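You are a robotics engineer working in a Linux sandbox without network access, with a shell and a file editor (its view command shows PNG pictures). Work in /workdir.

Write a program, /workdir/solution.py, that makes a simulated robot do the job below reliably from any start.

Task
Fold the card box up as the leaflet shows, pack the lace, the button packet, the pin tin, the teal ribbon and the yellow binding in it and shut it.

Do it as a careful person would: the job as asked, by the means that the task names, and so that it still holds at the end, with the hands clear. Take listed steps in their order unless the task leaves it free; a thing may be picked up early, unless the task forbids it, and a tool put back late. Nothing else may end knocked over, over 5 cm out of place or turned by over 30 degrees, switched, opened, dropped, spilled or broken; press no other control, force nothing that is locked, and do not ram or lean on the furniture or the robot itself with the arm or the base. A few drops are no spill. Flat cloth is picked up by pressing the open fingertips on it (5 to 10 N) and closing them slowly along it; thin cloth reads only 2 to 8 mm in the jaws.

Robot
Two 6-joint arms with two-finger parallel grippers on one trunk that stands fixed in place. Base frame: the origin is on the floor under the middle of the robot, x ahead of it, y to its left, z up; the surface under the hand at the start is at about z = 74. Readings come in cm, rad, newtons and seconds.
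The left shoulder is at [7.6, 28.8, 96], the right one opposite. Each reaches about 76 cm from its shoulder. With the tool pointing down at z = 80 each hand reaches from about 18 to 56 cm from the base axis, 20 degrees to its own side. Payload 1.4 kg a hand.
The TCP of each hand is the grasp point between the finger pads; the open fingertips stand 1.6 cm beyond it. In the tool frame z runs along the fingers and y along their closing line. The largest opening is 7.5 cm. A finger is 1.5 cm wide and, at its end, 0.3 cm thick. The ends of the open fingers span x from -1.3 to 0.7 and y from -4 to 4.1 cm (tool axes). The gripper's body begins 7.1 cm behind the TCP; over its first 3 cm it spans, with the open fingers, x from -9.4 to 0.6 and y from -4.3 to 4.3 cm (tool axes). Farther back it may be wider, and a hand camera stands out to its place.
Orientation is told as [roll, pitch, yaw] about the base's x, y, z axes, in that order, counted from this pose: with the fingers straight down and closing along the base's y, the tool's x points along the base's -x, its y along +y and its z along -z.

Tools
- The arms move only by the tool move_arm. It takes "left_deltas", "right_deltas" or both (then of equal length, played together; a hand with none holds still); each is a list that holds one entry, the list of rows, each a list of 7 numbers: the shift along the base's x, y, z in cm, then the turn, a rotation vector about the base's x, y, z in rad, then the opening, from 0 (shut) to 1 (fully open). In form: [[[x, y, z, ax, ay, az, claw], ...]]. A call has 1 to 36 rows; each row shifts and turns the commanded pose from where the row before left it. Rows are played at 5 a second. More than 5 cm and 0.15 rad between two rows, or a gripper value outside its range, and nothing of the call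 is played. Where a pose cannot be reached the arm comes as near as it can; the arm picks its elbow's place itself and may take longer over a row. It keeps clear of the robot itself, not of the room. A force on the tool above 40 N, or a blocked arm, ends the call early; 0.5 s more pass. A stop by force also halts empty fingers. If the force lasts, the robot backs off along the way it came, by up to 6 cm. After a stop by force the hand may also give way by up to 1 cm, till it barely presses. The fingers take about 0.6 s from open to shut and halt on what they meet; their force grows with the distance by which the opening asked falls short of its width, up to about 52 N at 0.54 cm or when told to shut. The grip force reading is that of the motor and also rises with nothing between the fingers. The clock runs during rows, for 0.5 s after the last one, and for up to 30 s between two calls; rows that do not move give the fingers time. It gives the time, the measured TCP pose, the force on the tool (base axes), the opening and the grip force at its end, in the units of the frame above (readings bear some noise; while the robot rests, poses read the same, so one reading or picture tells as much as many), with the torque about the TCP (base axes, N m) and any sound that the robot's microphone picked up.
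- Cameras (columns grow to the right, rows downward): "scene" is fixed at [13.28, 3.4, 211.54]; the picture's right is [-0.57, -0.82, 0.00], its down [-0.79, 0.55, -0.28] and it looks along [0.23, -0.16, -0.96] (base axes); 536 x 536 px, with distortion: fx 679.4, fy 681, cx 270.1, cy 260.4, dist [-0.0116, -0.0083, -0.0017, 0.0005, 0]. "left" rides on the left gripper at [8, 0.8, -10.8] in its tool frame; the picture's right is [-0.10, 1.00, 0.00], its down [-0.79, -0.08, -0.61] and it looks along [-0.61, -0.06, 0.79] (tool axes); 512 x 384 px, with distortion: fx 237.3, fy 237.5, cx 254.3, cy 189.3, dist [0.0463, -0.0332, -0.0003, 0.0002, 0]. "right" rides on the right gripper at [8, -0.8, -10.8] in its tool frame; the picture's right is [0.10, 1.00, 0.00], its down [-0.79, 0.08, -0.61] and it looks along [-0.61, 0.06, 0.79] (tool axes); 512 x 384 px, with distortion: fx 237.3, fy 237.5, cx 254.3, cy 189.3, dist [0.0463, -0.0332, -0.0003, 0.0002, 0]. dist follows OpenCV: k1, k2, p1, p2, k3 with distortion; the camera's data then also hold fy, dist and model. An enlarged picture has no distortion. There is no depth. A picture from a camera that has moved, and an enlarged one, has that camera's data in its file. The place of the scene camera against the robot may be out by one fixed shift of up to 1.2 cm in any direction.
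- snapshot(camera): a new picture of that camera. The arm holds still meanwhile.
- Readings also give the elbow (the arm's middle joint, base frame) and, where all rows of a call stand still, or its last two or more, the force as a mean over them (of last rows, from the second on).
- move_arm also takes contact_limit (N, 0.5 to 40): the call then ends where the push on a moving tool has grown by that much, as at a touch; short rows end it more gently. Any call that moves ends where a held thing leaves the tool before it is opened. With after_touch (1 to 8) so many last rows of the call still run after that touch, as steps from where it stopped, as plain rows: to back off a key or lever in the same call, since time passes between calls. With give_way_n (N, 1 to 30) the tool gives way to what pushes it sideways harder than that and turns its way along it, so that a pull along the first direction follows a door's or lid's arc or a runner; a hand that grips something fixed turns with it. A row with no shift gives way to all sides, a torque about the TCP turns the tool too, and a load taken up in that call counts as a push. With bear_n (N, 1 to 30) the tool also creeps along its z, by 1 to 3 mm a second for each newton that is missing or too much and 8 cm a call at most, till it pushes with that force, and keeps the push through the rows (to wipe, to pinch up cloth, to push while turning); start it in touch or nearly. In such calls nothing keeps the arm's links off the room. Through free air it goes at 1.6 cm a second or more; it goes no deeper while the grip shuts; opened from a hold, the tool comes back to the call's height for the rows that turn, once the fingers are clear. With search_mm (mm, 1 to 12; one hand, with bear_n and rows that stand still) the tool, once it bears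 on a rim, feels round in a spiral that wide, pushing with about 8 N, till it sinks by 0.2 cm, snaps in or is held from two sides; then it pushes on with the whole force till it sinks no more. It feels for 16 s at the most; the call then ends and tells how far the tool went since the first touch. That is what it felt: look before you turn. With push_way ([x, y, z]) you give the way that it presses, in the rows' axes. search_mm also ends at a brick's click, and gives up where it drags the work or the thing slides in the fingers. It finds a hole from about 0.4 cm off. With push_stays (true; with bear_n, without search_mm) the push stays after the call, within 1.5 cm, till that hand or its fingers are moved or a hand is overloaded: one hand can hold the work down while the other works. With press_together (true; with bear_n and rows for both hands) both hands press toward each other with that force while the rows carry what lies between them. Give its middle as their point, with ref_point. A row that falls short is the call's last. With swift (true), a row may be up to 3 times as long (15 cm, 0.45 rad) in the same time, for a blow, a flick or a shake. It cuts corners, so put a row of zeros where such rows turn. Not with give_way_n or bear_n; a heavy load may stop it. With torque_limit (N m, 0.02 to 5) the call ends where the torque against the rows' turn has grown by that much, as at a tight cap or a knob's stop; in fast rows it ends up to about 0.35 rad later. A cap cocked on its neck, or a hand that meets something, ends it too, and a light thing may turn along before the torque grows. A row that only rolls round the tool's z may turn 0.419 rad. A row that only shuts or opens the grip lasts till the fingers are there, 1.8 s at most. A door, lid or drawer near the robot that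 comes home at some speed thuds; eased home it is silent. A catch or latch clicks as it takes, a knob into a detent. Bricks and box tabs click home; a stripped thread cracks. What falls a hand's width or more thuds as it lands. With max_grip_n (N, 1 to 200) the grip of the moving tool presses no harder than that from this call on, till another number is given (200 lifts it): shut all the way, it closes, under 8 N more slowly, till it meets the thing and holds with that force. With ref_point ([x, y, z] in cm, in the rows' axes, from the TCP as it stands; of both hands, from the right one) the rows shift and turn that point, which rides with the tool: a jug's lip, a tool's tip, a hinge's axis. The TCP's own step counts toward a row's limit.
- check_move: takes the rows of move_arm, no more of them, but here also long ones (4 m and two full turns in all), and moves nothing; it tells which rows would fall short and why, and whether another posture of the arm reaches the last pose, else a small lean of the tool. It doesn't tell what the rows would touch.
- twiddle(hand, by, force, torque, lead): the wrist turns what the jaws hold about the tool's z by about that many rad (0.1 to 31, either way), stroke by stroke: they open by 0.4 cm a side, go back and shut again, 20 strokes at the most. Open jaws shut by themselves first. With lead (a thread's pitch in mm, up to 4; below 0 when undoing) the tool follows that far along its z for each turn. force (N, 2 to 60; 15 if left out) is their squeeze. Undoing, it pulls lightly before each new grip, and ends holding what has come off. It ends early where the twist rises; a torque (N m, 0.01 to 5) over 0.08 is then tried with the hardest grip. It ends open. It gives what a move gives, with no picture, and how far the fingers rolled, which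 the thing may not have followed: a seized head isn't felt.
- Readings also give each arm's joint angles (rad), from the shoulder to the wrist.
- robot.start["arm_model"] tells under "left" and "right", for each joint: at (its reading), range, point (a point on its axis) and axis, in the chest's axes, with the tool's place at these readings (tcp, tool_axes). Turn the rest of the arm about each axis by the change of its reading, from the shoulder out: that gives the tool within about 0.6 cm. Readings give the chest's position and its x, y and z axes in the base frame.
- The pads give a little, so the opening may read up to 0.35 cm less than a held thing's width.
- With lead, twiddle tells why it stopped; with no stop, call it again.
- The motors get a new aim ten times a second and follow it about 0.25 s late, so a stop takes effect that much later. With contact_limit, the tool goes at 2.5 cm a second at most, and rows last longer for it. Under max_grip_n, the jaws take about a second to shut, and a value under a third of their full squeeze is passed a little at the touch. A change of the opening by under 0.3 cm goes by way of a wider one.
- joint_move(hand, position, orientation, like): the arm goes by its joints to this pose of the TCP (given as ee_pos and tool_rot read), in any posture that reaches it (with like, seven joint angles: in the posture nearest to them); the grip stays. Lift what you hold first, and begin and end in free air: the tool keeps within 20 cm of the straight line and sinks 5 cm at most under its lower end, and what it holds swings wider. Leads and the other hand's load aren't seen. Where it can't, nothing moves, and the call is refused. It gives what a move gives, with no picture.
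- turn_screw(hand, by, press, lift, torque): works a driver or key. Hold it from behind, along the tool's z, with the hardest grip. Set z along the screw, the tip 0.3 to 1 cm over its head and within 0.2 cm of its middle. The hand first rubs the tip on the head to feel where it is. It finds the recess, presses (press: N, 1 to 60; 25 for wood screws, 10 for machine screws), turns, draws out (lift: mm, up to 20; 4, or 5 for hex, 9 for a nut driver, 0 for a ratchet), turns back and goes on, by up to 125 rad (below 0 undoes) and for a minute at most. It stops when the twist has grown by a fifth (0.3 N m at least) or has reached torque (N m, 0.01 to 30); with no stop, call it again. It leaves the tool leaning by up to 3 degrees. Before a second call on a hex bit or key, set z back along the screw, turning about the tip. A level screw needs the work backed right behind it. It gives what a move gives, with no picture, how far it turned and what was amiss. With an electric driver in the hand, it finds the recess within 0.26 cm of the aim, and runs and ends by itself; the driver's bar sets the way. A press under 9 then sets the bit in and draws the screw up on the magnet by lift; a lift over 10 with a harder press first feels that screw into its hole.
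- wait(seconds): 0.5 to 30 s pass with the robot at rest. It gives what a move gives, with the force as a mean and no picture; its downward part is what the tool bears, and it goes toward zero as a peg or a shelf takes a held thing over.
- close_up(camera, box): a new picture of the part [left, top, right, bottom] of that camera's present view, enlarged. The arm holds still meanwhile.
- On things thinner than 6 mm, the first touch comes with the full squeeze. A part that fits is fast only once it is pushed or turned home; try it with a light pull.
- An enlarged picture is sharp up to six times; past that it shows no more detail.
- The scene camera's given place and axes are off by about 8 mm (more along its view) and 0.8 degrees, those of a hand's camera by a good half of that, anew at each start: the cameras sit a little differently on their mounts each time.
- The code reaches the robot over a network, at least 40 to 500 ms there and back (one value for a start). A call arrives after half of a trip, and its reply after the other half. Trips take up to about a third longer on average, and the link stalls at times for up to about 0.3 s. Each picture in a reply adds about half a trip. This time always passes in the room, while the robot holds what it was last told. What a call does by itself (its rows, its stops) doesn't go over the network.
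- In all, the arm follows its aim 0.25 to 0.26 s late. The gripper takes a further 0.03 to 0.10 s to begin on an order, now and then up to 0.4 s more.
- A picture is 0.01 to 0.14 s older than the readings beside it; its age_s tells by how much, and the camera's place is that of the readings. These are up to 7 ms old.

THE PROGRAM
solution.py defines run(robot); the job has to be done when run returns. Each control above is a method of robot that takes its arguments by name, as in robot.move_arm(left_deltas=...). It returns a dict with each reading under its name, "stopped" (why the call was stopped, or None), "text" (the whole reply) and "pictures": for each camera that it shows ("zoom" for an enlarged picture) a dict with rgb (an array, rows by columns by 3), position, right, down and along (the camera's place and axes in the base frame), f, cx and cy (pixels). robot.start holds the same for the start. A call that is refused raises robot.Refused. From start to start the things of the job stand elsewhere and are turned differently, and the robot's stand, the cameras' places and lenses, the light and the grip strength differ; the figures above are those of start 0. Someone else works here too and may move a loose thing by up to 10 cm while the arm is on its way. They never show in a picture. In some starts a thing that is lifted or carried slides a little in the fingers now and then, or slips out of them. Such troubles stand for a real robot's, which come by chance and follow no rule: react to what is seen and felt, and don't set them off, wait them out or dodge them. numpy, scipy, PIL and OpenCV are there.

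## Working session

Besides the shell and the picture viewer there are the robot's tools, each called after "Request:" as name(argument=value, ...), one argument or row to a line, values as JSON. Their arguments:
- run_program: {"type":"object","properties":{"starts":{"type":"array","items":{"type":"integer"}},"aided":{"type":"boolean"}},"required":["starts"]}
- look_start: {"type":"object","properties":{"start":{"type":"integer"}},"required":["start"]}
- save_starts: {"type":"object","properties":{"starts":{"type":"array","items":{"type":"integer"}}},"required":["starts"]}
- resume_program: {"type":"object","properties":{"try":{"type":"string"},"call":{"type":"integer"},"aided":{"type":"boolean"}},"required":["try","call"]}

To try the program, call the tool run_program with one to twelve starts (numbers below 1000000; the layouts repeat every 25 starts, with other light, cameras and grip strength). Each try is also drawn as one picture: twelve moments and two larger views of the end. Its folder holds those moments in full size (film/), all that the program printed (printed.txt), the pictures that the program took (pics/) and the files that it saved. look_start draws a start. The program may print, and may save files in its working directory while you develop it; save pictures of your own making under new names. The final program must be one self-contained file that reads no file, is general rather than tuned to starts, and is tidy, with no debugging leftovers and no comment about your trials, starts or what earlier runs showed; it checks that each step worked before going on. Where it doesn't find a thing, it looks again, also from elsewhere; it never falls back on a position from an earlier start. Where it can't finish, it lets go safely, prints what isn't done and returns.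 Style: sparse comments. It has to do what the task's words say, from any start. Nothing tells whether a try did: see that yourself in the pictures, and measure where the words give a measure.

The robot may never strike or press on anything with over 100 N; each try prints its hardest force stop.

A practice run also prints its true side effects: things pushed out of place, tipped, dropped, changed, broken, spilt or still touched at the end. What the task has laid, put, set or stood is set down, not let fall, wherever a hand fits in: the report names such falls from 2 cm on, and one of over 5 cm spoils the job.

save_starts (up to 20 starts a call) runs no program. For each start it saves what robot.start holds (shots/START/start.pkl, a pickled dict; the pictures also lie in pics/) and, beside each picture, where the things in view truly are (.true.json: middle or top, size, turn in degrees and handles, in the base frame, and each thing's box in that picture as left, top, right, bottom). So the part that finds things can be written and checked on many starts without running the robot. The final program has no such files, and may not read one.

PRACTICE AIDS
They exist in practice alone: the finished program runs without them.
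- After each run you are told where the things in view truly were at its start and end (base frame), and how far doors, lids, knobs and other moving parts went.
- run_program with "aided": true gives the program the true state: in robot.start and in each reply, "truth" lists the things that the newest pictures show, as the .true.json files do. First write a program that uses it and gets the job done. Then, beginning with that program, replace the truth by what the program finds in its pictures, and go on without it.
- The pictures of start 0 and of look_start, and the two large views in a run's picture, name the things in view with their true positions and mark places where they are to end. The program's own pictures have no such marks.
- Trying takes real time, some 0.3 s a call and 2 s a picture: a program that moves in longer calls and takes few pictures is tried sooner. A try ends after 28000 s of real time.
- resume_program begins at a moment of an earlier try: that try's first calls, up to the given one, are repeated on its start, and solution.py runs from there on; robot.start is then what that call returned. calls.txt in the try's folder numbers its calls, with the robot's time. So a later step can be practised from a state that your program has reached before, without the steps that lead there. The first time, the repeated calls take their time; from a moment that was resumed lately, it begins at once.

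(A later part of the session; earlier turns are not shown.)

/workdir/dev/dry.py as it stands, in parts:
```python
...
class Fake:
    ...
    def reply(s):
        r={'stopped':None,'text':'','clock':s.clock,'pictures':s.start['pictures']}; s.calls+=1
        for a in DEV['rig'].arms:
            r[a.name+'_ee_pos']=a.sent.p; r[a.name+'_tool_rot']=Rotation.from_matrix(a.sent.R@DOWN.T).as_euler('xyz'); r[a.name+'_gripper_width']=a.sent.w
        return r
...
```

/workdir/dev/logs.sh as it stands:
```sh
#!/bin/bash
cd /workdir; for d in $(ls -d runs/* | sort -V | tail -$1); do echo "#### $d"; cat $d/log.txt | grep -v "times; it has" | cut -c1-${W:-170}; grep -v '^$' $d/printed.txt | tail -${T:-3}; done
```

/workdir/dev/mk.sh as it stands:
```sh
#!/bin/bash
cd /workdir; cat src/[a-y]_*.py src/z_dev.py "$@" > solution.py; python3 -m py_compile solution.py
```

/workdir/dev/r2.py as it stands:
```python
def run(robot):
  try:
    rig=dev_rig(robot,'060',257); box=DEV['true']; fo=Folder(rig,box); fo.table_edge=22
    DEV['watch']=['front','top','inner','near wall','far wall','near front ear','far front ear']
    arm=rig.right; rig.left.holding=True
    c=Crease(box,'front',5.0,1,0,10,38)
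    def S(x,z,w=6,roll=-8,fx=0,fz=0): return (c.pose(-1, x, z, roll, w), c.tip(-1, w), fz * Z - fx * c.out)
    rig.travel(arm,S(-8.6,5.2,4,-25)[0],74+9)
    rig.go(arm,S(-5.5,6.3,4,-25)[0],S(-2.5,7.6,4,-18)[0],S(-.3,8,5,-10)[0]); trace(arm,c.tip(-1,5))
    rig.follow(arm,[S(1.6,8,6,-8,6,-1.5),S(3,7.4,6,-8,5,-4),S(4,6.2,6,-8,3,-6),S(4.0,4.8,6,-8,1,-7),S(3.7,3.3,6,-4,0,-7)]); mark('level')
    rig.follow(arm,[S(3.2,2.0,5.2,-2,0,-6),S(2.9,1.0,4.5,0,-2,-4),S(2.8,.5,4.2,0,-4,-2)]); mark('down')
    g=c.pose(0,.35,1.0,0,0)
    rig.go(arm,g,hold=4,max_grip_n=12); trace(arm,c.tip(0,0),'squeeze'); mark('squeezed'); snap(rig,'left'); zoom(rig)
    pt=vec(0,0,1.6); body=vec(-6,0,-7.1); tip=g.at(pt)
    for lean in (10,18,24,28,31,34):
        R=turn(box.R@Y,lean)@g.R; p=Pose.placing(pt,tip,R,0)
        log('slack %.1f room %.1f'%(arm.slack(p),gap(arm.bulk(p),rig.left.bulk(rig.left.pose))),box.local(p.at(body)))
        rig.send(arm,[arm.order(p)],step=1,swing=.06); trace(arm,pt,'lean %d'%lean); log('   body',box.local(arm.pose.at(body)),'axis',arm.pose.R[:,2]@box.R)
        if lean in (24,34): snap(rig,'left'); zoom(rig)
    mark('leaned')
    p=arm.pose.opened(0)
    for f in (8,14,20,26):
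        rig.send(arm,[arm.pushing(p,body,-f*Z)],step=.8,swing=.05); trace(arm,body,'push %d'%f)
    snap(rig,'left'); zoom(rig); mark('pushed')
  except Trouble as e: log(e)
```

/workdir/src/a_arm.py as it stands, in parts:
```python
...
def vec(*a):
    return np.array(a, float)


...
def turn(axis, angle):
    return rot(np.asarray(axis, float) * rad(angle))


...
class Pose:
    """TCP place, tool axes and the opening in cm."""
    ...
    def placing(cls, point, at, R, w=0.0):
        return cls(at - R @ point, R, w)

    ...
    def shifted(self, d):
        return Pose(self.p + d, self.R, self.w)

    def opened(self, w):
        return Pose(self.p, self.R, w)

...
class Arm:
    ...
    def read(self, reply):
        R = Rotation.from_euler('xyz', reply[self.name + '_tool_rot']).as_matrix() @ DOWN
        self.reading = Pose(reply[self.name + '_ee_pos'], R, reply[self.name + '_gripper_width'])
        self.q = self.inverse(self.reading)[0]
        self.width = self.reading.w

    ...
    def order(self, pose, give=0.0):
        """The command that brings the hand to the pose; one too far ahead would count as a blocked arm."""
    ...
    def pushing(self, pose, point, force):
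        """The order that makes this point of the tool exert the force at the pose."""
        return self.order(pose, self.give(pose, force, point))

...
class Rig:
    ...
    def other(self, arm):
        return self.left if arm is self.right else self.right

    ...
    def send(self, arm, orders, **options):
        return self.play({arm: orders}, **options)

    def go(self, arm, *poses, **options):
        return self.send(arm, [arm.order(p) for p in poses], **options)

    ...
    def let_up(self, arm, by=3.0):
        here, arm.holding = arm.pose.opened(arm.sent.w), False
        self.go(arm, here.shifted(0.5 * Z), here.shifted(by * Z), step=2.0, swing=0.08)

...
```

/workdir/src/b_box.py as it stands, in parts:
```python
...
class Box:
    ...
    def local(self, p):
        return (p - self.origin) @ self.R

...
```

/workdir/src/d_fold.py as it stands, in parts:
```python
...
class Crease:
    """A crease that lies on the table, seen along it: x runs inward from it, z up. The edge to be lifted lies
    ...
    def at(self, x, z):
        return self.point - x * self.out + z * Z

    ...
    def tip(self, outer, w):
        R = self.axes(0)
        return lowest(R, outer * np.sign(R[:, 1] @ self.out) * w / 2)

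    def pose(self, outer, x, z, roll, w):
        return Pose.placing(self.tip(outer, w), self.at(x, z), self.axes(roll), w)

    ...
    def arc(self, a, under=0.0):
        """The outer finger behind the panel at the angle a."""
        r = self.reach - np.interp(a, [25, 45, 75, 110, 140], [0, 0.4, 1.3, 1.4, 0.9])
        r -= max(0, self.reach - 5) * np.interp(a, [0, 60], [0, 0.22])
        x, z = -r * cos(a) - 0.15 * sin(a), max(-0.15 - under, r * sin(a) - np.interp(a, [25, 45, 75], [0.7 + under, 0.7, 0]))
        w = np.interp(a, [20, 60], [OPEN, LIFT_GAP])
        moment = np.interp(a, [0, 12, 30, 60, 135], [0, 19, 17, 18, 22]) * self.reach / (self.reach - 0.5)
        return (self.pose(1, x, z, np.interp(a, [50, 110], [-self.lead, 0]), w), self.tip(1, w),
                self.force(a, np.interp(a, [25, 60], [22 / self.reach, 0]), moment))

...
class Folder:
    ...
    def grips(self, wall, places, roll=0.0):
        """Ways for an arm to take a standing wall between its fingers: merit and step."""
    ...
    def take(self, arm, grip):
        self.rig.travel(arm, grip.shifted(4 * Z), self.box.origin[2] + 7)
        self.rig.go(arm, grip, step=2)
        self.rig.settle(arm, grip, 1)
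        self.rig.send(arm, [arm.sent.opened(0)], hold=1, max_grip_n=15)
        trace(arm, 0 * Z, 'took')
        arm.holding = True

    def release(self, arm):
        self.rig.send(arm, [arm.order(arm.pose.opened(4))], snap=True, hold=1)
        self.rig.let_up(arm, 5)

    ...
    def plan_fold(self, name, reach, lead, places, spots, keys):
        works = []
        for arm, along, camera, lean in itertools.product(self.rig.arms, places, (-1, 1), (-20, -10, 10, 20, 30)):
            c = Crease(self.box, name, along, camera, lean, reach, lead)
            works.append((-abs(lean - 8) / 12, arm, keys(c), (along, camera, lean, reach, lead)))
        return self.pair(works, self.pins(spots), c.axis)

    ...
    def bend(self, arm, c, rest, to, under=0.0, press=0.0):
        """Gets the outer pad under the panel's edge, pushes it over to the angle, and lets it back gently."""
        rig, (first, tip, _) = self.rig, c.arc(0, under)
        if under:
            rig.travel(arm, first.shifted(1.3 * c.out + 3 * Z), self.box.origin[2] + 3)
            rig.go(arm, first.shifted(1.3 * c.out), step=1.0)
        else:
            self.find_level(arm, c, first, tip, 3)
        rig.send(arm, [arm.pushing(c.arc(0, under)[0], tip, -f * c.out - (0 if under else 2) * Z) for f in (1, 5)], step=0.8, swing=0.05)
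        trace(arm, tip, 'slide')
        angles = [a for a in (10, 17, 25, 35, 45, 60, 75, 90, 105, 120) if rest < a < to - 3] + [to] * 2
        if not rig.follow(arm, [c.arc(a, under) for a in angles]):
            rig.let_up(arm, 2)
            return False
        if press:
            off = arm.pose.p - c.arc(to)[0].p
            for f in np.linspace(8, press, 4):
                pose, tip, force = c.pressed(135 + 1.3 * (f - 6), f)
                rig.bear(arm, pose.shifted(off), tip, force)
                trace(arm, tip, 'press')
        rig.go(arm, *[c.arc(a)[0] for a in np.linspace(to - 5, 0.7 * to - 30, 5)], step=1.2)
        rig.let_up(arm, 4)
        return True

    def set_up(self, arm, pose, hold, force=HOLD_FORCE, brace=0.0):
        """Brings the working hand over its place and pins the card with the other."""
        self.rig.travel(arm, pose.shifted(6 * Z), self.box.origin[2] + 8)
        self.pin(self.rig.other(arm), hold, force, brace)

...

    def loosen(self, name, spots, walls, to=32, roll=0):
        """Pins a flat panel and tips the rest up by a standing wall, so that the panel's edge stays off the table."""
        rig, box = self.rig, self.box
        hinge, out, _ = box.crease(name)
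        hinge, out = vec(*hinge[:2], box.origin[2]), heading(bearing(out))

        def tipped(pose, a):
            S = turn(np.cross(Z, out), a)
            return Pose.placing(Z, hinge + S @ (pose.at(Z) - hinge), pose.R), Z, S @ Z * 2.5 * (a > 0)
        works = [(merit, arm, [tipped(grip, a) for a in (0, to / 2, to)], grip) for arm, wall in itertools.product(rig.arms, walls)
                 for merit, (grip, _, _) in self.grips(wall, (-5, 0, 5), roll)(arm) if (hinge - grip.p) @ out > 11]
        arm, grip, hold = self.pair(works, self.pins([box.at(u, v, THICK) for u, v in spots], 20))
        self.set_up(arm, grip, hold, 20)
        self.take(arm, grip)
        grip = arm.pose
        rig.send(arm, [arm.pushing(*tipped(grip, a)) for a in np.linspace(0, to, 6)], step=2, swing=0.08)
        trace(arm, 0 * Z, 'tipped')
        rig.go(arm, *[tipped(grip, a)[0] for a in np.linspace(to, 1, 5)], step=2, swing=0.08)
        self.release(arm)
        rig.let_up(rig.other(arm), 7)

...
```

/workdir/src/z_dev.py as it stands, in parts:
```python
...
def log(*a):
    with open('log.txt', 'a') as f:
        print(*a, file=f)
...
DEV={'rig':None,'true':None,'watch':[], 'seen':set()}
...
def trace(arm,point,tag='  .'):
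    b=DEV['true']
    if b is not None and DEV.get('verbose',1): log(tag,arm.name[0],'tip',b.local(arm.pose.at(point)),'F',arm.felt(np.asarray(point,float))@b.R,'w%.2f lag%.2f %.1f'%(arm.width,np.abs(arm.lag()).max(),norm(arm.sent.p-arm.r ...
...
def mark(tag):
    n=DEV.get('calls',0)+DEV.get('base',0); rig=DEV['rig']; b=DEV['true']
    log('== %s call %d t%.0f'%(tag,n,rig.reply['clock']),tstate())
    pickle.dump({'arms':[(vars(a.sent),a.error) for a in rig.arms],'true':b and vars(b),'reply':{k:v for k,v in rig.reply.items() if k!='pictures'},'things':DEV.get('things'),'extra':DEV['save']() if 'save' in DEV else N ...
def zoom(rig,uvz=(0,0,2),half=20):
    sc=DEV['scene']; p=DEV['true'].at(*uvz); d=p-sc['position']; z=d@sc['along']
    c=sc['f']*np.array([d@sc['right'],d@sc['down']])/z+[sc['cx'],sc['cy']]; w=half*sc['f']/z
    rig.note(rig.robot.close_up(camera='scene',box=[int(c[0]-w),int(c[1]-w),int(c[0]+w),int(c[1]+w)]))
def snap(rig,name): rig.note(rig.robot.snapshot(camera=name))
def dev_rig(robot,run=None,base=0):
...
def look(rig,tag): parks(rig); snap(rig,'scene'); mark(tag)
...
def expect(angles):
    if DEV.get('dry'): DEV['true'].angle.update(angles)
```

View /tmp/a.png

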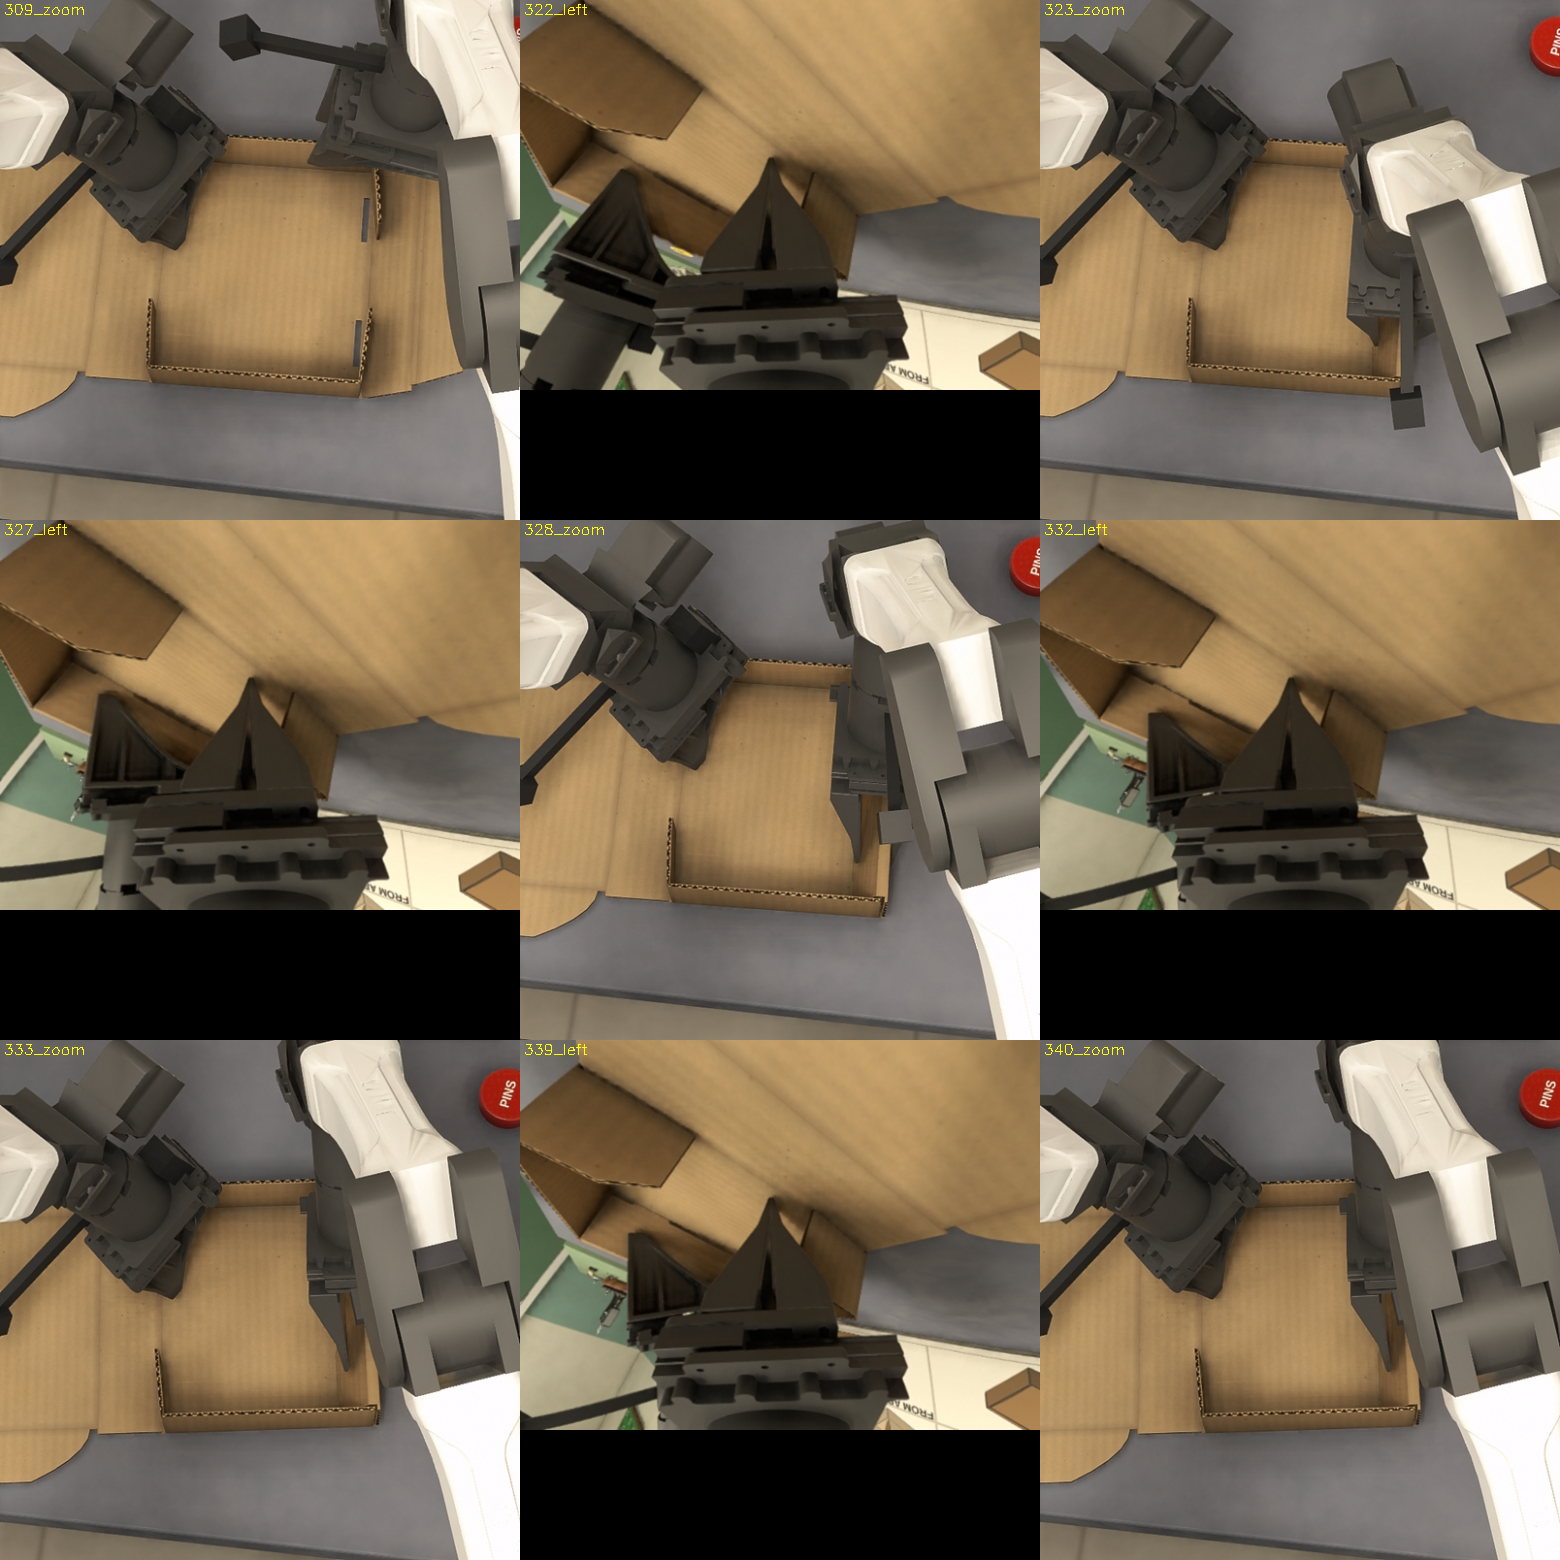

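```bash
cd /workdir && python3 - <<'E'
s=open('dev/r2.py').read()
i=s.index("    g=c.pose(0,.35,1.0,0,0)")
s=s[:i]+'''    g=c.pose(0,.35,1.0,0,0)
    rig.go(arm,g,hold=4,max_grip_n=200); trace(arm,c.tip(0,0),'squeeze'); mark('squeezed')
    rig.send(arm,[arm.sent],hold=4,max_grip_n=9); trace(arm,c.tip(0,0),'eased'); log(rig.reply['right_grip_force'])
    pt=vec(0,0,1.6); body=vec(-9.4,0,-6.9); g=arm.pose.opened(0); tip=g.at(pt); tip[2]=75.2
    for lean in (12,20,24):
        R=turn(box.R@Y,lean)@g.R; p=Pose.placing(pt,tip,R,0)
        rig.send(arm,[arm.order(p)],step=1,swing=.06); trace(arm,pt,'lean %d'%lean); log('   body',box.local(arm.pose.at(body)),'axis',arm.pose.R[:,2]@box.R)
    mark('leaned')
    for f in (8,14,20,26,32):
        rig.send(arm,[arm.pushing(p,body,-f*Z)],step=.8,swing=.05); trace(arm,body,'push %d'%f)
    snap(rig,'left'); mark('pushed')
    rig.go(arm,p,step=1.5); trace(arm,pt,'off')
    rig.send(arm,[arm.sent.opened(2.5)],hold=3); trace(arm,pt,'open')
    rig.let_up(arm,2); zoom(rig); mark('opened')
  except Trouble as e: log(e)
'''
open('dev/r2.py','w').write(s)
E
dev/mk.sh dev/r2.py
```

```text
(no output)
```

Request:
resume_program(
  try="060_start14",
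  call=257,
  aided=true,
)

```text
start 14: the program ran to its end; ended at 575 s after 26 calls; force stops 0; side effects: trim box is still touched; picture: runs/065_start14/film.png
truly, at the start (base frame, cm): card box middle [40.1, -4.6, 74.1], turned 10.0 degrees; lace middle [35.9, 34.5, 74.9], turned 166.0 degrees; card box inside top [40.1, -4.4, 74.3], turned 10.0 degrees; button packet middle [62.3, 33.9, 74.9], turned -16.0 degrees; pin tin middle [60.5, -25.9, 74.9], turned -12.0 degrees; teal ribbon middle [42.0, -30.7, 74.9], turned 151.0 degrees; yellow binding middle [49.5, -43.3, 74.9], turned 73.0 degrees; card box left back ear middle [26.9, 3.7, 74.1], turned to 0.0 degrees (shut 90.0, open 0.0); card box left lid wing middle [26.0, 14.1, 74.1], turned to 0.0 degrees (shut 90.0, open 0.0); card box back wall middle [38.2, 5.8, 74.1], turned to -0.0 degrees (shut 90.0, open 0.0); card box left side middle [28.7, -6.6, 74.1], turned to 0.0 degrees (shut 90.0, open 0.0); card box lid middle [36.4, 15.7, 74.1], turned to 0.0 degrees (shut 90.0, open 0.0); card box left front ear middle [30.6, -17.2, 74.1], turned to -0.0 degrees (shut 90.0, open 0.0); card box front wall middle [42.0, -15.0, 74.1], turned to -0.0 degrees (shut 90.0, open 0.0); card box wall top middle [42.5, -17.7, 74.1], turned to -0.0 degrees (shut 90.0, open 0.0); card box lid flap middle [34.7, 25.2, 74.1], turned to 0.0 degrees (shut 90.0, open 0.0)
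truly, at the end (base frame, cm): card box middle [39.5, -7.9, 74.1], turned 4.0 degrees; card box inside top [39.5, -7.7, 74.3], turned 4.0 degrees; button packet middle [62.3, 33.9, 74.9], turned -16.0 degrees; pin tin middle [60.5, -25.9, 74.9], turned -12.0 degrees; teal ribbon middle [42.0, -30.5, 74.9], turned 152.0 degrees; yellow binding middle [49.5, -43.3, 74.9], turned 73.0 degrees; card box left front ear middle [33.9, -16.2, 76.6], turned to 89.6 degrees (shut 90.0, open 0.0); card box back wall middle [38.7, 2.7, 74.1], turned to 0.3 degrees (shut 90.0, open 0.0); card box right back ear middle [45.4, 0.9, 76.6], turned to 80.2 degrees (shut 90.0, open 0.0); card box wall top middle [40.1, -15.7, 79.0], turned to 84.8 degrees (shut 90.0, open 0.0); card box inner wall middle [40.1, -15.3, 76.7], turned to 94.3 degrees (shut 90.0, open 0.0); card box front wall middle [40.2, -16.0, 76.6], turned to 89.4 degrees (shut 90.0, open 0.0); card box left back ear middle [32.4, -0.3, 76.6], turned to 85.0 degrees (shut 90.0, open 0.0); card box left side middle [30.4, -8.6, 76.6], turned to 89.0 degrees (shut 90.0, open 0.0); card box right side middle [48.7, -7.2, 76.6], turned to 89.1 degrees (shut 90.0, open 0.0); card box lid middle [38.0, 12.7, 74.2], turned to -0.3 degrees (shut 90.0, open 0.0)
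truly, parts that move: card box left back ear turns from 90 (shut) to 0 (open) degrees: 0 at the start, 0 to 85 on the way, 85 at the end; card box left lid wing turns from 90 (shut) to 0 (open) degrees: 0 at the start, 0 to 0 on the way, 0 at the end; card box back wall turns from 90 (shut) to 0 (open) degrees: -0 at the start, -0 to 2.7 on the way, 0.3 at the end; card box left side turns from 90 (shut) to 0 (open) degrees: 0 at the start, 0 to 90 on the way, 89 at the end; card box lid turns from 90 (shut) to 0 (open) degrees: 0 at the start, -0.3 to 0 on the way, -0.3 at the end; card box left front ear turns from 90 (shut) to 0 (open) degrees: -0 at the start, -0 to 104.9 on the way, 89.6 at the end; card box front wall turns from 90 (shut) to 0 (open) degrees: -0 at the start, -0 to 91.2 on the way, 89.4 at the end; card box wall top turns from 90 (shut) to 0 (open) degrees: -0 at the start, -0 to 97.5 on the way, 84.8 at the end
```

```bash
cd /workdir && W=220 dev/logs.sh 1 | tail -32
```

```text
  . r tip [-5.11 -9.05  7.89] F [0.02 1.2  0.5 ] w4.97 lag0.02 0.6 (39.1 -7.5 2) nW87 fW84 nF89 fF89 F84 T4 I3
  . r tip [-5.1  -6.31  8.2 ] F [ 0.21  5.56 -1.47] w5.93 lag0.08 2.3 (39.1 -7.5 2 tilt(3, 74.5)) nW87 fW84 nF101 fF96 F91 T22 I12
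  . r tip [-5.14 -5.98  7.04] F [ 0.06  6.04 -2.48] w5.93 lag0.08 2.5 (39.1 -7.5 2) nW87 fW84 nF104 fF97 F91 T37 I12
  . r tip [-5.16 -5.25  5.85] F [-0.1   5.27 -4.2 ] w5.97 lag0.06 1.9 (39.1 -7.5 2) nW87 fW84 nF105 fF99 F91 T63 I12
  . r tip [-5.18 -5.2   5.25] F [-0.    5.5  -9.45] w5.98 lag0.07 1.8 (39.1 -7.5 2) nW87 fW85 nF104 fF99 F91 T65 I24
  . r tip [-5.19 -5.21  4.6 ] F [  0.16   6.69 -15.96] w5.97 lag0.09 2.6 (39.1 -7.5 2) nW87 fW86 nF102 fF98 F91 T62 I43
== level call 265 t554 (39.1 -7.5 2) nW87 fW86 nF102 fF98 nB85 fB80 F91 T62 I43 nw1? fw1?
  . r tip [-5.13 -4.67  1.85] F [ 0.19 -0.96 -3.83] w5.19 lag0.04 1.2 (39.1 -7.5 2) nW90 fW90 nF90 fF90 F89 T97 I40
  . r tip [-5.04 -5.45  1.31] F [ 0.1  -1.81 -4.28] w4.50 lag0.05 1.6 (39.1 -7.5 2) nW90 fW90 nF90 fF90 F89 T98 I50
  . r tip [-5.07 -6.11  0.96] F [-0.04 -2.28 -4.47] w4.24 lag0.06 1.8 (39.1 -7.5 2) nW90 fW90 nF90 fF90 F89 T98 I60
== down call 268 t558 (39.1 -7.5 2) nW90 fW90 nF90 fF90 nB85 fB80 F89 T98 I60 nw1? fw1?
squeeze r tip [-5.12 -7.76  1.17] F [ 0.14  0.09 -0.3 ] w0.84 lag0.01 0.1 (39.1 -7.6 2) nW88 fW88 nF90 fF90 F90 T71 I109
== squeezed call 269 t559 (39.1 -7.6 2) nW88 fW88 nF90 fF90 nB85 fB80 F90 T71 I109 nw1? fw1?
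eased r tip [-5.1  -7.75  1.14] F [ 0.11  0.06 -0.1 ] w0.90 lag0.01 0.1 (39.1 -7.6 2) nW88 fW88 nF90 fF90 F90 T72 I109
12.6
lean 12 r tip [-5.41 -7.96  1.28] F [ 0.31  0.34 -0.3 ] w0.91 lag0.01 0.4 (39.1 -7.6 2) nW88 fW88 nF90 fF90 F90 T72 I108
   body [ 5.64 -7.92  7.49] axis [-0.22 -0.01 -0.98]
lean 20 r tip [-5.54 -7.98  1.41] F [ 0.46  0.37 -0.53] w0.91 lag0.01 0.5 (39.1 -7.6 2) nW88 fW88 nF90 fF90 F90 T72 I108
   body [ 6.3  -7.99  5.94] axis [-0.36 -0.01 -0.93]
NOTE ['heard: click, click']
lean 24 r tip [-5.61 -7.95  1.48] F [-0.76  1.56 -1.4 ] w0.91 lag0.04 0.7 (39.5 -7.9 4) nW89 fW89 nF90 fF90 F90 T80 I100
   body [ 6.4  -7.87  5.53] axis [-0.4  -0.02 -0.92]
== leaned call 273 t565 (39.5 -7.9 4) nW89 fW89 nF90 fF90 nB85 fB80 F90 T80 I100 nw1? fw1?
push 8 r tip [ 6.38 -7.83  5.43] F [ 0.4   0.58 -9.7 ] w0.93 lag0.05 2.2 (39.5 -7.9 4) nW89 fW89 nF90 fF90 F90 T80 I100
push 14 r tip [ 6.35 -7.85  5.34] F [  0.47   0.64 -15.4 ] w0.93 lag0.08 3.5 (39.5 -7.9 4) nW89 fW89 nF90 fF90 F90 T80 I100
push 20 r tip [ 6.37 -7.84  5.22] F [  0.33   0.58 -20.86] w0.93 lag0.11 4.8 (39.5 -7.9 4) nW89 fW89 nF90 fF90 F90 T81 I99
push 26 r tip [ 6.22 -7.87  5.01] F [  0.41   0.56 -26.21] w0.95 lag0.14 6.1 (39.5 -7.9 4) nW89 fW89 nF90 fF90 F90 T82 I98
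push 32 r tip [ 6.02 -7.88  4.49] F [  0.     0.31 -30.17] w0.95 lag0.15 7.1 (39.5 -7.9 4) nW89 fW89 nF90 fF90 F90 T84 I97
== pushed call 279 t570 (39.5 -7.9 4) nW89 fW89 nF90 fF90 nB85 fB80 F90 T84 I96 nw1? fw1?
off r tip [-5.67 -7.82  1.48] F [-0.62  1.28 -1.31] w0.93 lag0.03 0.6 (39.5 -7.9 4) nW89 fW89 nF90 fF90 F90 T85 I96
open r tip [-5.61 -7.71  1.5 ] F [-0.74  1.09 -1.47] w2.54 lag0.03 0.5 (39.5 -7.9 4) nW89 fW89 nF90 fF90 F89 T85 I94
== opened call 283 t575 (39.5 -7.9 4) nW89 fW89 nF90 fF90 nB85 fB80 F89 T85 I94 nw1? fw1?
```

```bash
cd /workdir && cat dev/leaf.py | head -30; ls pics | head -20; ls runs/00[1-4]*/pics | head -40
```

```text
import json, numpy as np, cv2, glob
def load(p):
    j=json.load(open(p+'.json')); im=cv2.imread(p+'.png'); return j,im
j0,im0=load('runs/002_start0/pics/001_zoom')
print(j0)
def K(j):
    R=np.array([j['right'],j['down'],j['along']])
    return np.array([[j['f'],0,j['cx']],[0,j.get('fy',j['f']),j['cy']],[0,0,1]])@R
src=np.float32([[0,335],[352,2],[502,250],[205,548]])
Wd,Ht=2100,1500
H0=cv2.getPerspectiveTransform(src,np.float32([[0,0],[Wd,0],[Wd,Ht],[0,Ht]]))
acc=np.zeros((Ht,Wd,3));w=np.zeros((Ht,Wd,1))+1e-6
for p in sorted(glob.glob('runs/003_start0/pics/*zoom.png')):
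    j,im=load(p[:-4])
    H=H0@K(j0)@np.linalg.inv(K(j))
    a=cv2.warpPerspective(im,H,(Wd,Ht),flags=cv2.INTER_CUBIC)
    m=np.zeros(im.shape[:2],np.float32);m[5:-5,5:-5]=1
    m=cv2.distanceTransform(m.astype(np.uint8),cv2.DIST_L2,3)**4
    m=cv2.warpPerspective(m,H,(Wd,Ht))[...,None]
    acc+=a*m;w+=m
cv2.imwrite('/tmp/leaf.png',(acc/w).astype(np.uint8))
runs/002_start0/pics:
000_left.json
000_left.png
000_right.json
000_right.png
000_scene.json
000_scene.png
001_zoom.json
001_zoom.png
002_zoom.json
002_zoom.png
003_zoom.json
003_zoom.png
004_zoom.json
004_zoom.png
005_zoom.json
005_zoom.png
006_zoom.json
006_zoom.png
008_zoom.json
008_zoom.png
009_zoom.json
009_zoom.png
010_zoom.json
010_zoom.png
011_scene.json
011_scene.png

runs/003_start0/pics:
000_left.json
000_left.png
000_right.json
000_right.png
000_scene.json
000_scene.png
001_zoom.json
001_zoom.png
002_zoom.json
002_zoom.png
003_zoom.json
```

```bash
cd /workdir && python3 dev/leaf.py >/dev/null; python3 -c "
import cv2; a=cv2.imread('/tmp/leaf.png'); cv2.imwrite('/tmp/leaf.png',cv2.resize(a,None,fx=.7,fy=.7,interpolation=cv2.INTER_AREA))"
```

```text
(no output)
```

View /tmp/leaf.png

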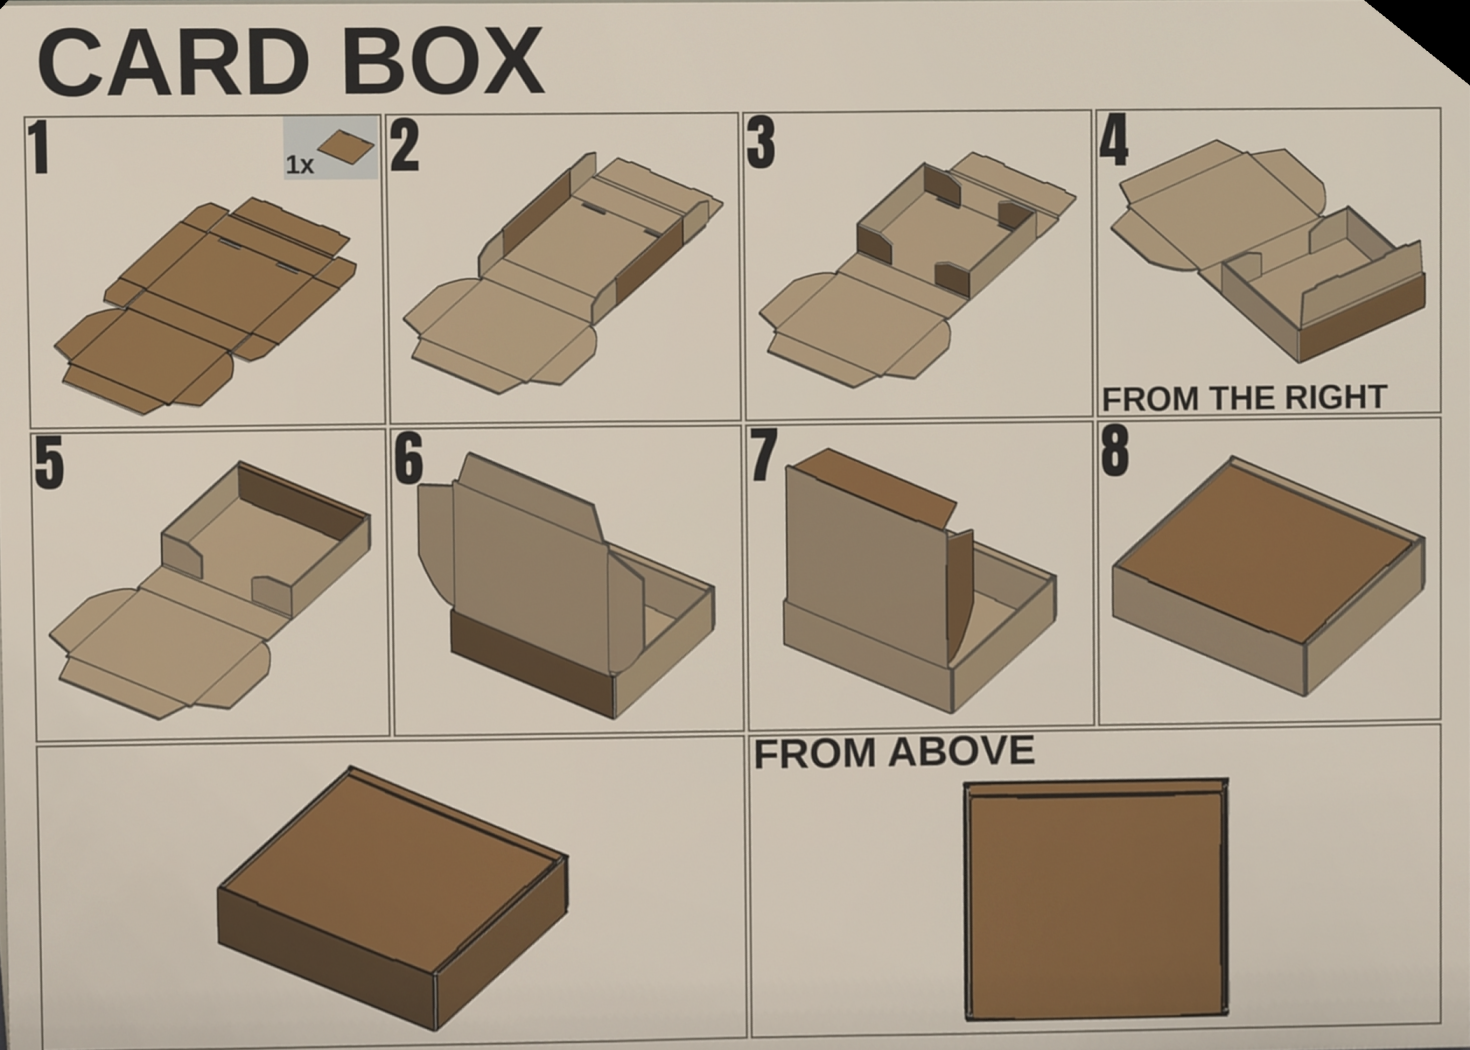

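```bash
cd /workdir && python3 - <<'E'
s=open('src/d_fold.py').read()
s=s.replace("def loosen(self, name, spots, walls, to=32, roll=0):","def loosen(self, name, spots, walls, to=32, roll=0, places=(-5, 0, 5)):").replace("self.grips(wall, (-5, 0, 5), roll)(arm)","self.grips(wall, places, roll)(arm)")
s=s.replace("for a in (10, 17, 25, 35, 45, 60, 75, 90, 105, 120) if","for a in (10, 17, 25, 35, 45, 60, 75, 90, 105, 120, 135, 150, 163) if")
s=s.replace("np.interp(a, [50, 110], [-self.lead, 0])","np.interp(a, [50, 110, 140, 170], [-self.lead, 0, 0, -10])")
open('src/d_fold.py','w').write(s)
E
cat > dev/w1.py <<'E'
def run(robot):
  try:
    rig=dev_rig(robot,'065',283); box=DEV['true']; fo=Folder(rig,box); fo.table_edge=22
    rig.let_up(rig.right,6); rig.let_up(rig.left,7)
    for name,s,wall in (('far wing',1,'near wall'),('near wing',-1,'far wall')):
        DEV['watch']=[name,'back','lid']
        fo.loosen(name,[(s*11,v) for v in (20,22,24)],(wall,),36,0,(3,5)); expect({name:7}); look(rig,name+' loose')
        if box.angle[name]<3: return
        arm,plan,hold=fo.plan_fold(name,3.95,22,(-2*s,-4*s,0),[box.at(s*u,v,.3) for u in (-6,-3,0) for v in (15,18,22)],lambda c:[c.arc(a) for a in (0,10,50,90,135,175)])
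        c=Crease(box,name,*plan)
        fo.set_up(arm,c.arc(0)[0],hold,brace=3*c.out)
        fo.bend(arm,c,5,178); expect({name:95}); rig.let_up(rig.other(arm),7); look(rig,name)
    zoom(rig,(0,10,0),24)
    name='flap'; DEV['watch']=[name,'back','lid']
    fo.loosen(name,[(u,30.7) for u in (-2,0,2)],('near wall','far wall'),42,0,(3,5)); expect({name:7}); look(rig,name+' loose')
    if box.angle[name]<3: return
    arm,plan,hold=fo.plan_fold(name,3.95,22,(-2,0,2),[box.at(u,v,.3) for u in (-3,0,3) for v in (15,17,19)],lambda c:[c.arc(a) for a in (0,10,50,90,110)])
    c=Crease(box,name,*plan)
    fo.set_up(arm,c.arc(0)[0],hold,brace=3*c.out)
    fo.bend(arm,c,5,110); expect({name:55}); rig.let_up(rig.other(arm),7); look(rig,name)
    zoom(rig,(0,10,0),24)
  except Trouble as e: log(e)
E
dev/mk.sh dev/w1.py && python3 dev/dry.py | cut -c1-200
```

```text
pair right  hold [11.  24.   1.9] [ 0.  0. -1.] room 7.9 merit 8.0
tipped r tip [-2.83  3.16 14.64] F [-0. -0. -0.] w0.00 lag0.00 0.0 (39.5 -7.9 4) B0? L-0? fw1?
== far wing loose call 305 t40 (39.5 -7.9 4) nW89? fW89? nF90? fF90? nB85? fB80? F89? T85? I94? nw1? fw7?
pair left [-4, -1, 20, 3.95, 22] hold [-6.75 22.31  1.75] [ 0.46  0.12 -0.88] room 3.8 merit 3.4
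the left hand cannot get where it is needed
cpu 7 sim 81 calls 41
```

```bash
cd /workdir && sed -i 's/for v in (15,18,22)/for v in (14.5,17)/' dev/w1.py && dev/mk.sh dev/w1.py && python3 dev/dry.py | cut -c1-200
```

```text
pair right  hold [11.  24.   1.9] [ 0.  0. -1.] room 7.9 merit 8.0
tipped r tip [-2.83  3.16 14.64] F [-0. -0. -0.] w0.00 lag0.00 0.0 (39.5 -7.9 4) B0? L-0? fw1?
== far wing loose call 305 t40 (39.5 -7.9 4) nW89? fW89? nF90? fF90? nB85? fB80? F89? T85? I94? nw1? fw7?
pair left [0, -1, 20, 3.95, 22] hold [-6.73 17.36  1.75] [ 0.46  0.09 -0.88] room 3.2 merit 1.4
the right hand cannot get where it is needed
cpu 7 sim 45 calls 23
```

```bash
cd /workdir && python3 - <<'E'
s=open('dev/w1.py').read()
s=s.replace("    for name,s,wall in","""    g=max(fo.grips('far wall',(0,))(rig.right),key=lambda w:w[0])[1][0]
    fo.take(rig.right,g); rig.go(rig.right,g.opened(0).shifted(vec(-1,-9,.3))); fo.release(rig.right)
    if DEV.get('dry'): box.origin=box.origin+vec(-1,-9,0)
    look(rig,'moved')
    for name,s,wall in""")
open('dev/w1.py','w').write(s)
E
dev/mk.sh dev/w1.py && python3 dev/dry.py | cut -c1-200
```

```text
== moved call 295 t22 (38.5 -16.9 4) nW89? fW89? nF90? fF90? nB85? fB80? F89? T85? I94? nw1? fw1?
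pair right  hold [11.  24.   1.9] [ 0.  0. -1.] room 7.9 merit 7.3
tipped r tip [-2.73  3.18 14.56] F [ 0. -0. -0.] w0.00 lag0.00 0.0 (38.5 -16.9 4) B0? L-0? fw1?
== far wing loose call 314 t59 (38.5 -16.9 4) nW89? fW89? nF90? fF90? nB85? fB80? F89? T85? I94? nw1? fw7?
pair left [0, -1, 30, 3.95, 22] hold [-6.78 16.95  1.8 ] [ 0.31  0.36 -0.88] room 4.2 merit 0.8
== far wing call 335 t99 (38.5 -16.9 4) nW89? fW89? nF90? fF90? nB85? fB80? F89? T85? I94? nw1? fw95?
pair right  hold [-11.   20.    1.9] [ 0.  0. -1.] room 5.8 merit 8.0
tipped r tip [ 3.08  3.16 14.36] F [-0. -0.  0.] w0.00 lag0.00 0.0 (38.5 -16.9 4) B0? L-0? nw1?
== near wing loose call 354 t136 (38.5 -16.9 4) nW89? fW89? nF90? fF90? nB85? fB80? F89? T85? I94? nw7? fw95?
pair left [0, 1, 30, 3.95, 22] hold [ 3.33 16.54  1.9 ] [ 0.03  0.47 -0.88] room 1.8 merit -0.5
== near wing call 375 t177 (38.5 -16.9 4) nW89? fW89? nF90? fF90? nB85? fB80? F89? T85? I94? nw95? fw95?
pair right  hold [-2.  30.7  1.9] [ 0.  0. -1.] room 4.7 merit 8.0
tipped r tip [-8.84 12.51 20.55] F [ 0. -0. -0.] w0.00 lag0.00 0.0 (38.5 -16.9 4) B0? L-0? fl0?
== flap loose call 395 t213 (38.5 -16.9 4) nW89? fW89? nF90? fF90? nB85? fB80? F89? T85? I94? nw95? fw95? fl7?
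pair left [0, -1, 10, 3.95, 22] hold [ 0.35 14.27  1.75] [ 0.03  0.47 -0.88] room 4.4 merit 5.6
== flap call 416 t249 (38.5 -16.9 4) nW89? fW89? nF90? fF90? nB85? fB80? F89? T85? I94? nw95? fw95? fl55?
cpu 10 sim 249 calls 134
```

Request:
resume_program(
  try="065_start14",
  call=283,
  aided=true,
)

```text
start 14: the program ran to its end; ended at 847 s after 139 calls; force stops 1, the hardest at 41 N; side effects: none; picture: runs/066_start14/film.png
truly, at the start (base frame, cm): card box middle [40.1, -4.6, 74.1], turned 10.0 degrees; lace middle [35.9, 34.5, 74.9], turned 166.0 degrees; card box inside top [40.1, -4.4, 74.3], turned 10.0 degrees; button packet middle [62.3, 33.9, 74.9], turned -16.0 degrees; pin tin middle [60.5, -25.9, 74.9], turned -12.0 degrees; teal ribbon middle [42.0, -30.7, 74.9], turned 151.0 degrees; yellow binding middle [49.5, -43.3, 74.9], turned 73.0 degrees; card box left back ear middle [26.9, 3.7, 74.1], turned to 0.0 degrees (shut 90.0, open 0.0); card box left lid wing middle [26.0, 14.1, 74.1], turned to 0.0 degrees (shut 90.0, open 0.0); card box back wall middle [38.2, 5.8, 74.1], turned to -0.0 degrees (shut 90.0, open 0.0); card box left side middle [28.7, -6.6, 74.1], turned to 0.0 degrees (shut 90.0, open 0.0); card box lid middle [36.4, 15.7, 74.1], turned to 0.0 degrees (shut 90.0, open 0.0); card box left front ear middle [30.6, -17.2, 74.1], turned to -0.0 degrees (shut 90.0, open 0.0); card box front wall middle [42.0, -15.0, 74.1], turned to -0.0 degrees (shut 90.0, open 0.0); card box wall top middle [42.5, -17.7, 74.1], turned to -0.0 degrees (shut 90.0, open 0.0); card box lid flap middle [34.7, 25.2, 74.1], turned to 0.0 degrees (shut 90.0, open 0.0)
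truly, at the end (base frame, cm): card box middle [39.7, -13.2, 74.7], turned -2.0 degrees; lace middle [35.9, 34.5, 74.9], turned 166.0 degrees; card box inside top [39.7, -13.0, 74.8], turned -2.0 degrees; button packet middle [62.3, 33.9, 74.9], turned -16.0 degrees; pin tin middle [60.5, -25.9, 74.9], turned -12.0 degrees; teal ribbon middle [42.0, -30.5, 74.9], turned 152.0 degrees; yellow binding middle [49.5, -43.3, 74.9], turned 73.0 degrees; card box left front ear middle [33.2, -21.0, 76.6], turned to 89.6 degrees (shut 90.0, open 0.0); card box wall top middle [39.5, -21.4, 79.0], turned to 84.8 degrees (shut 90.0, open 0.0); card box front wall middle [39.5, -21.5, 76.6], turned to 89.4 degrees (shut 90.0, open 0.0); card box inner wall middle [39.5, -20.8, 76.7], turned to 94.3 degrees (shut 90.0, open 0.0); card box left side middle [30.5, -13.1, 77.1], turned to 89.0 degrees (shut 90.0, open 0.0); card box lid flap middle [40.6, 16.9, 74.7], turned to 18.6 degrees (shut 90.0, open 0.0); card box right front ear middle [45.8, -21.4, 76.6], turned to 89.6 degrees (shut 90.0, open 0.0); card box left lid wing middle [29.8, 8.0, 74.6], turned to 4.7 degrees (shut 90.0, open 0.0); card box left back ear middle [33.4, -5.1, 77.6], turned to 84.9 degrees (shut 90.0, open 0.0)
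truly, parts that move: card box left back ear turns from 90 (shut) to 0 (open) degrees: 0 at the start, 0 to 85 on the way, 84.9 at the end; card box left lid wing turns from 90 (shut) to 0 (open) degrees: 0 at the start, -0.1 to 18.9 on the way, 4.7 at the end; card box back wall turns from 90 (shut) to 0 (open) degrees: -0 at the start, -44.1 to 5.4 on the way, -9.2 at the end; card box left side turns from 90 (shut) to 0 (open) degrees: 0 at the start, 0 to 90 on the way, 89 at the end; card box lid turns from 90 (shut) to 0 (open) degrees: 0 at the start, -8.3 to 12.2 on the way, 3.2 at the end; card box left front ear turns from 90 (shut) to 0 (open) degrees: -0 at the start, -0 to 104.9 on the way, 89.6 at the end; card box front wall turns from 90 (shut) to 0 (open) degrees: -0 at the start, -0 to 91.2 on the way, 89.4 at the end; card box wall top turns from 90 (shut) to 0 (open) degrees: -0 at the start, -0 to 97.5 on the way, 84.8 at the end
```

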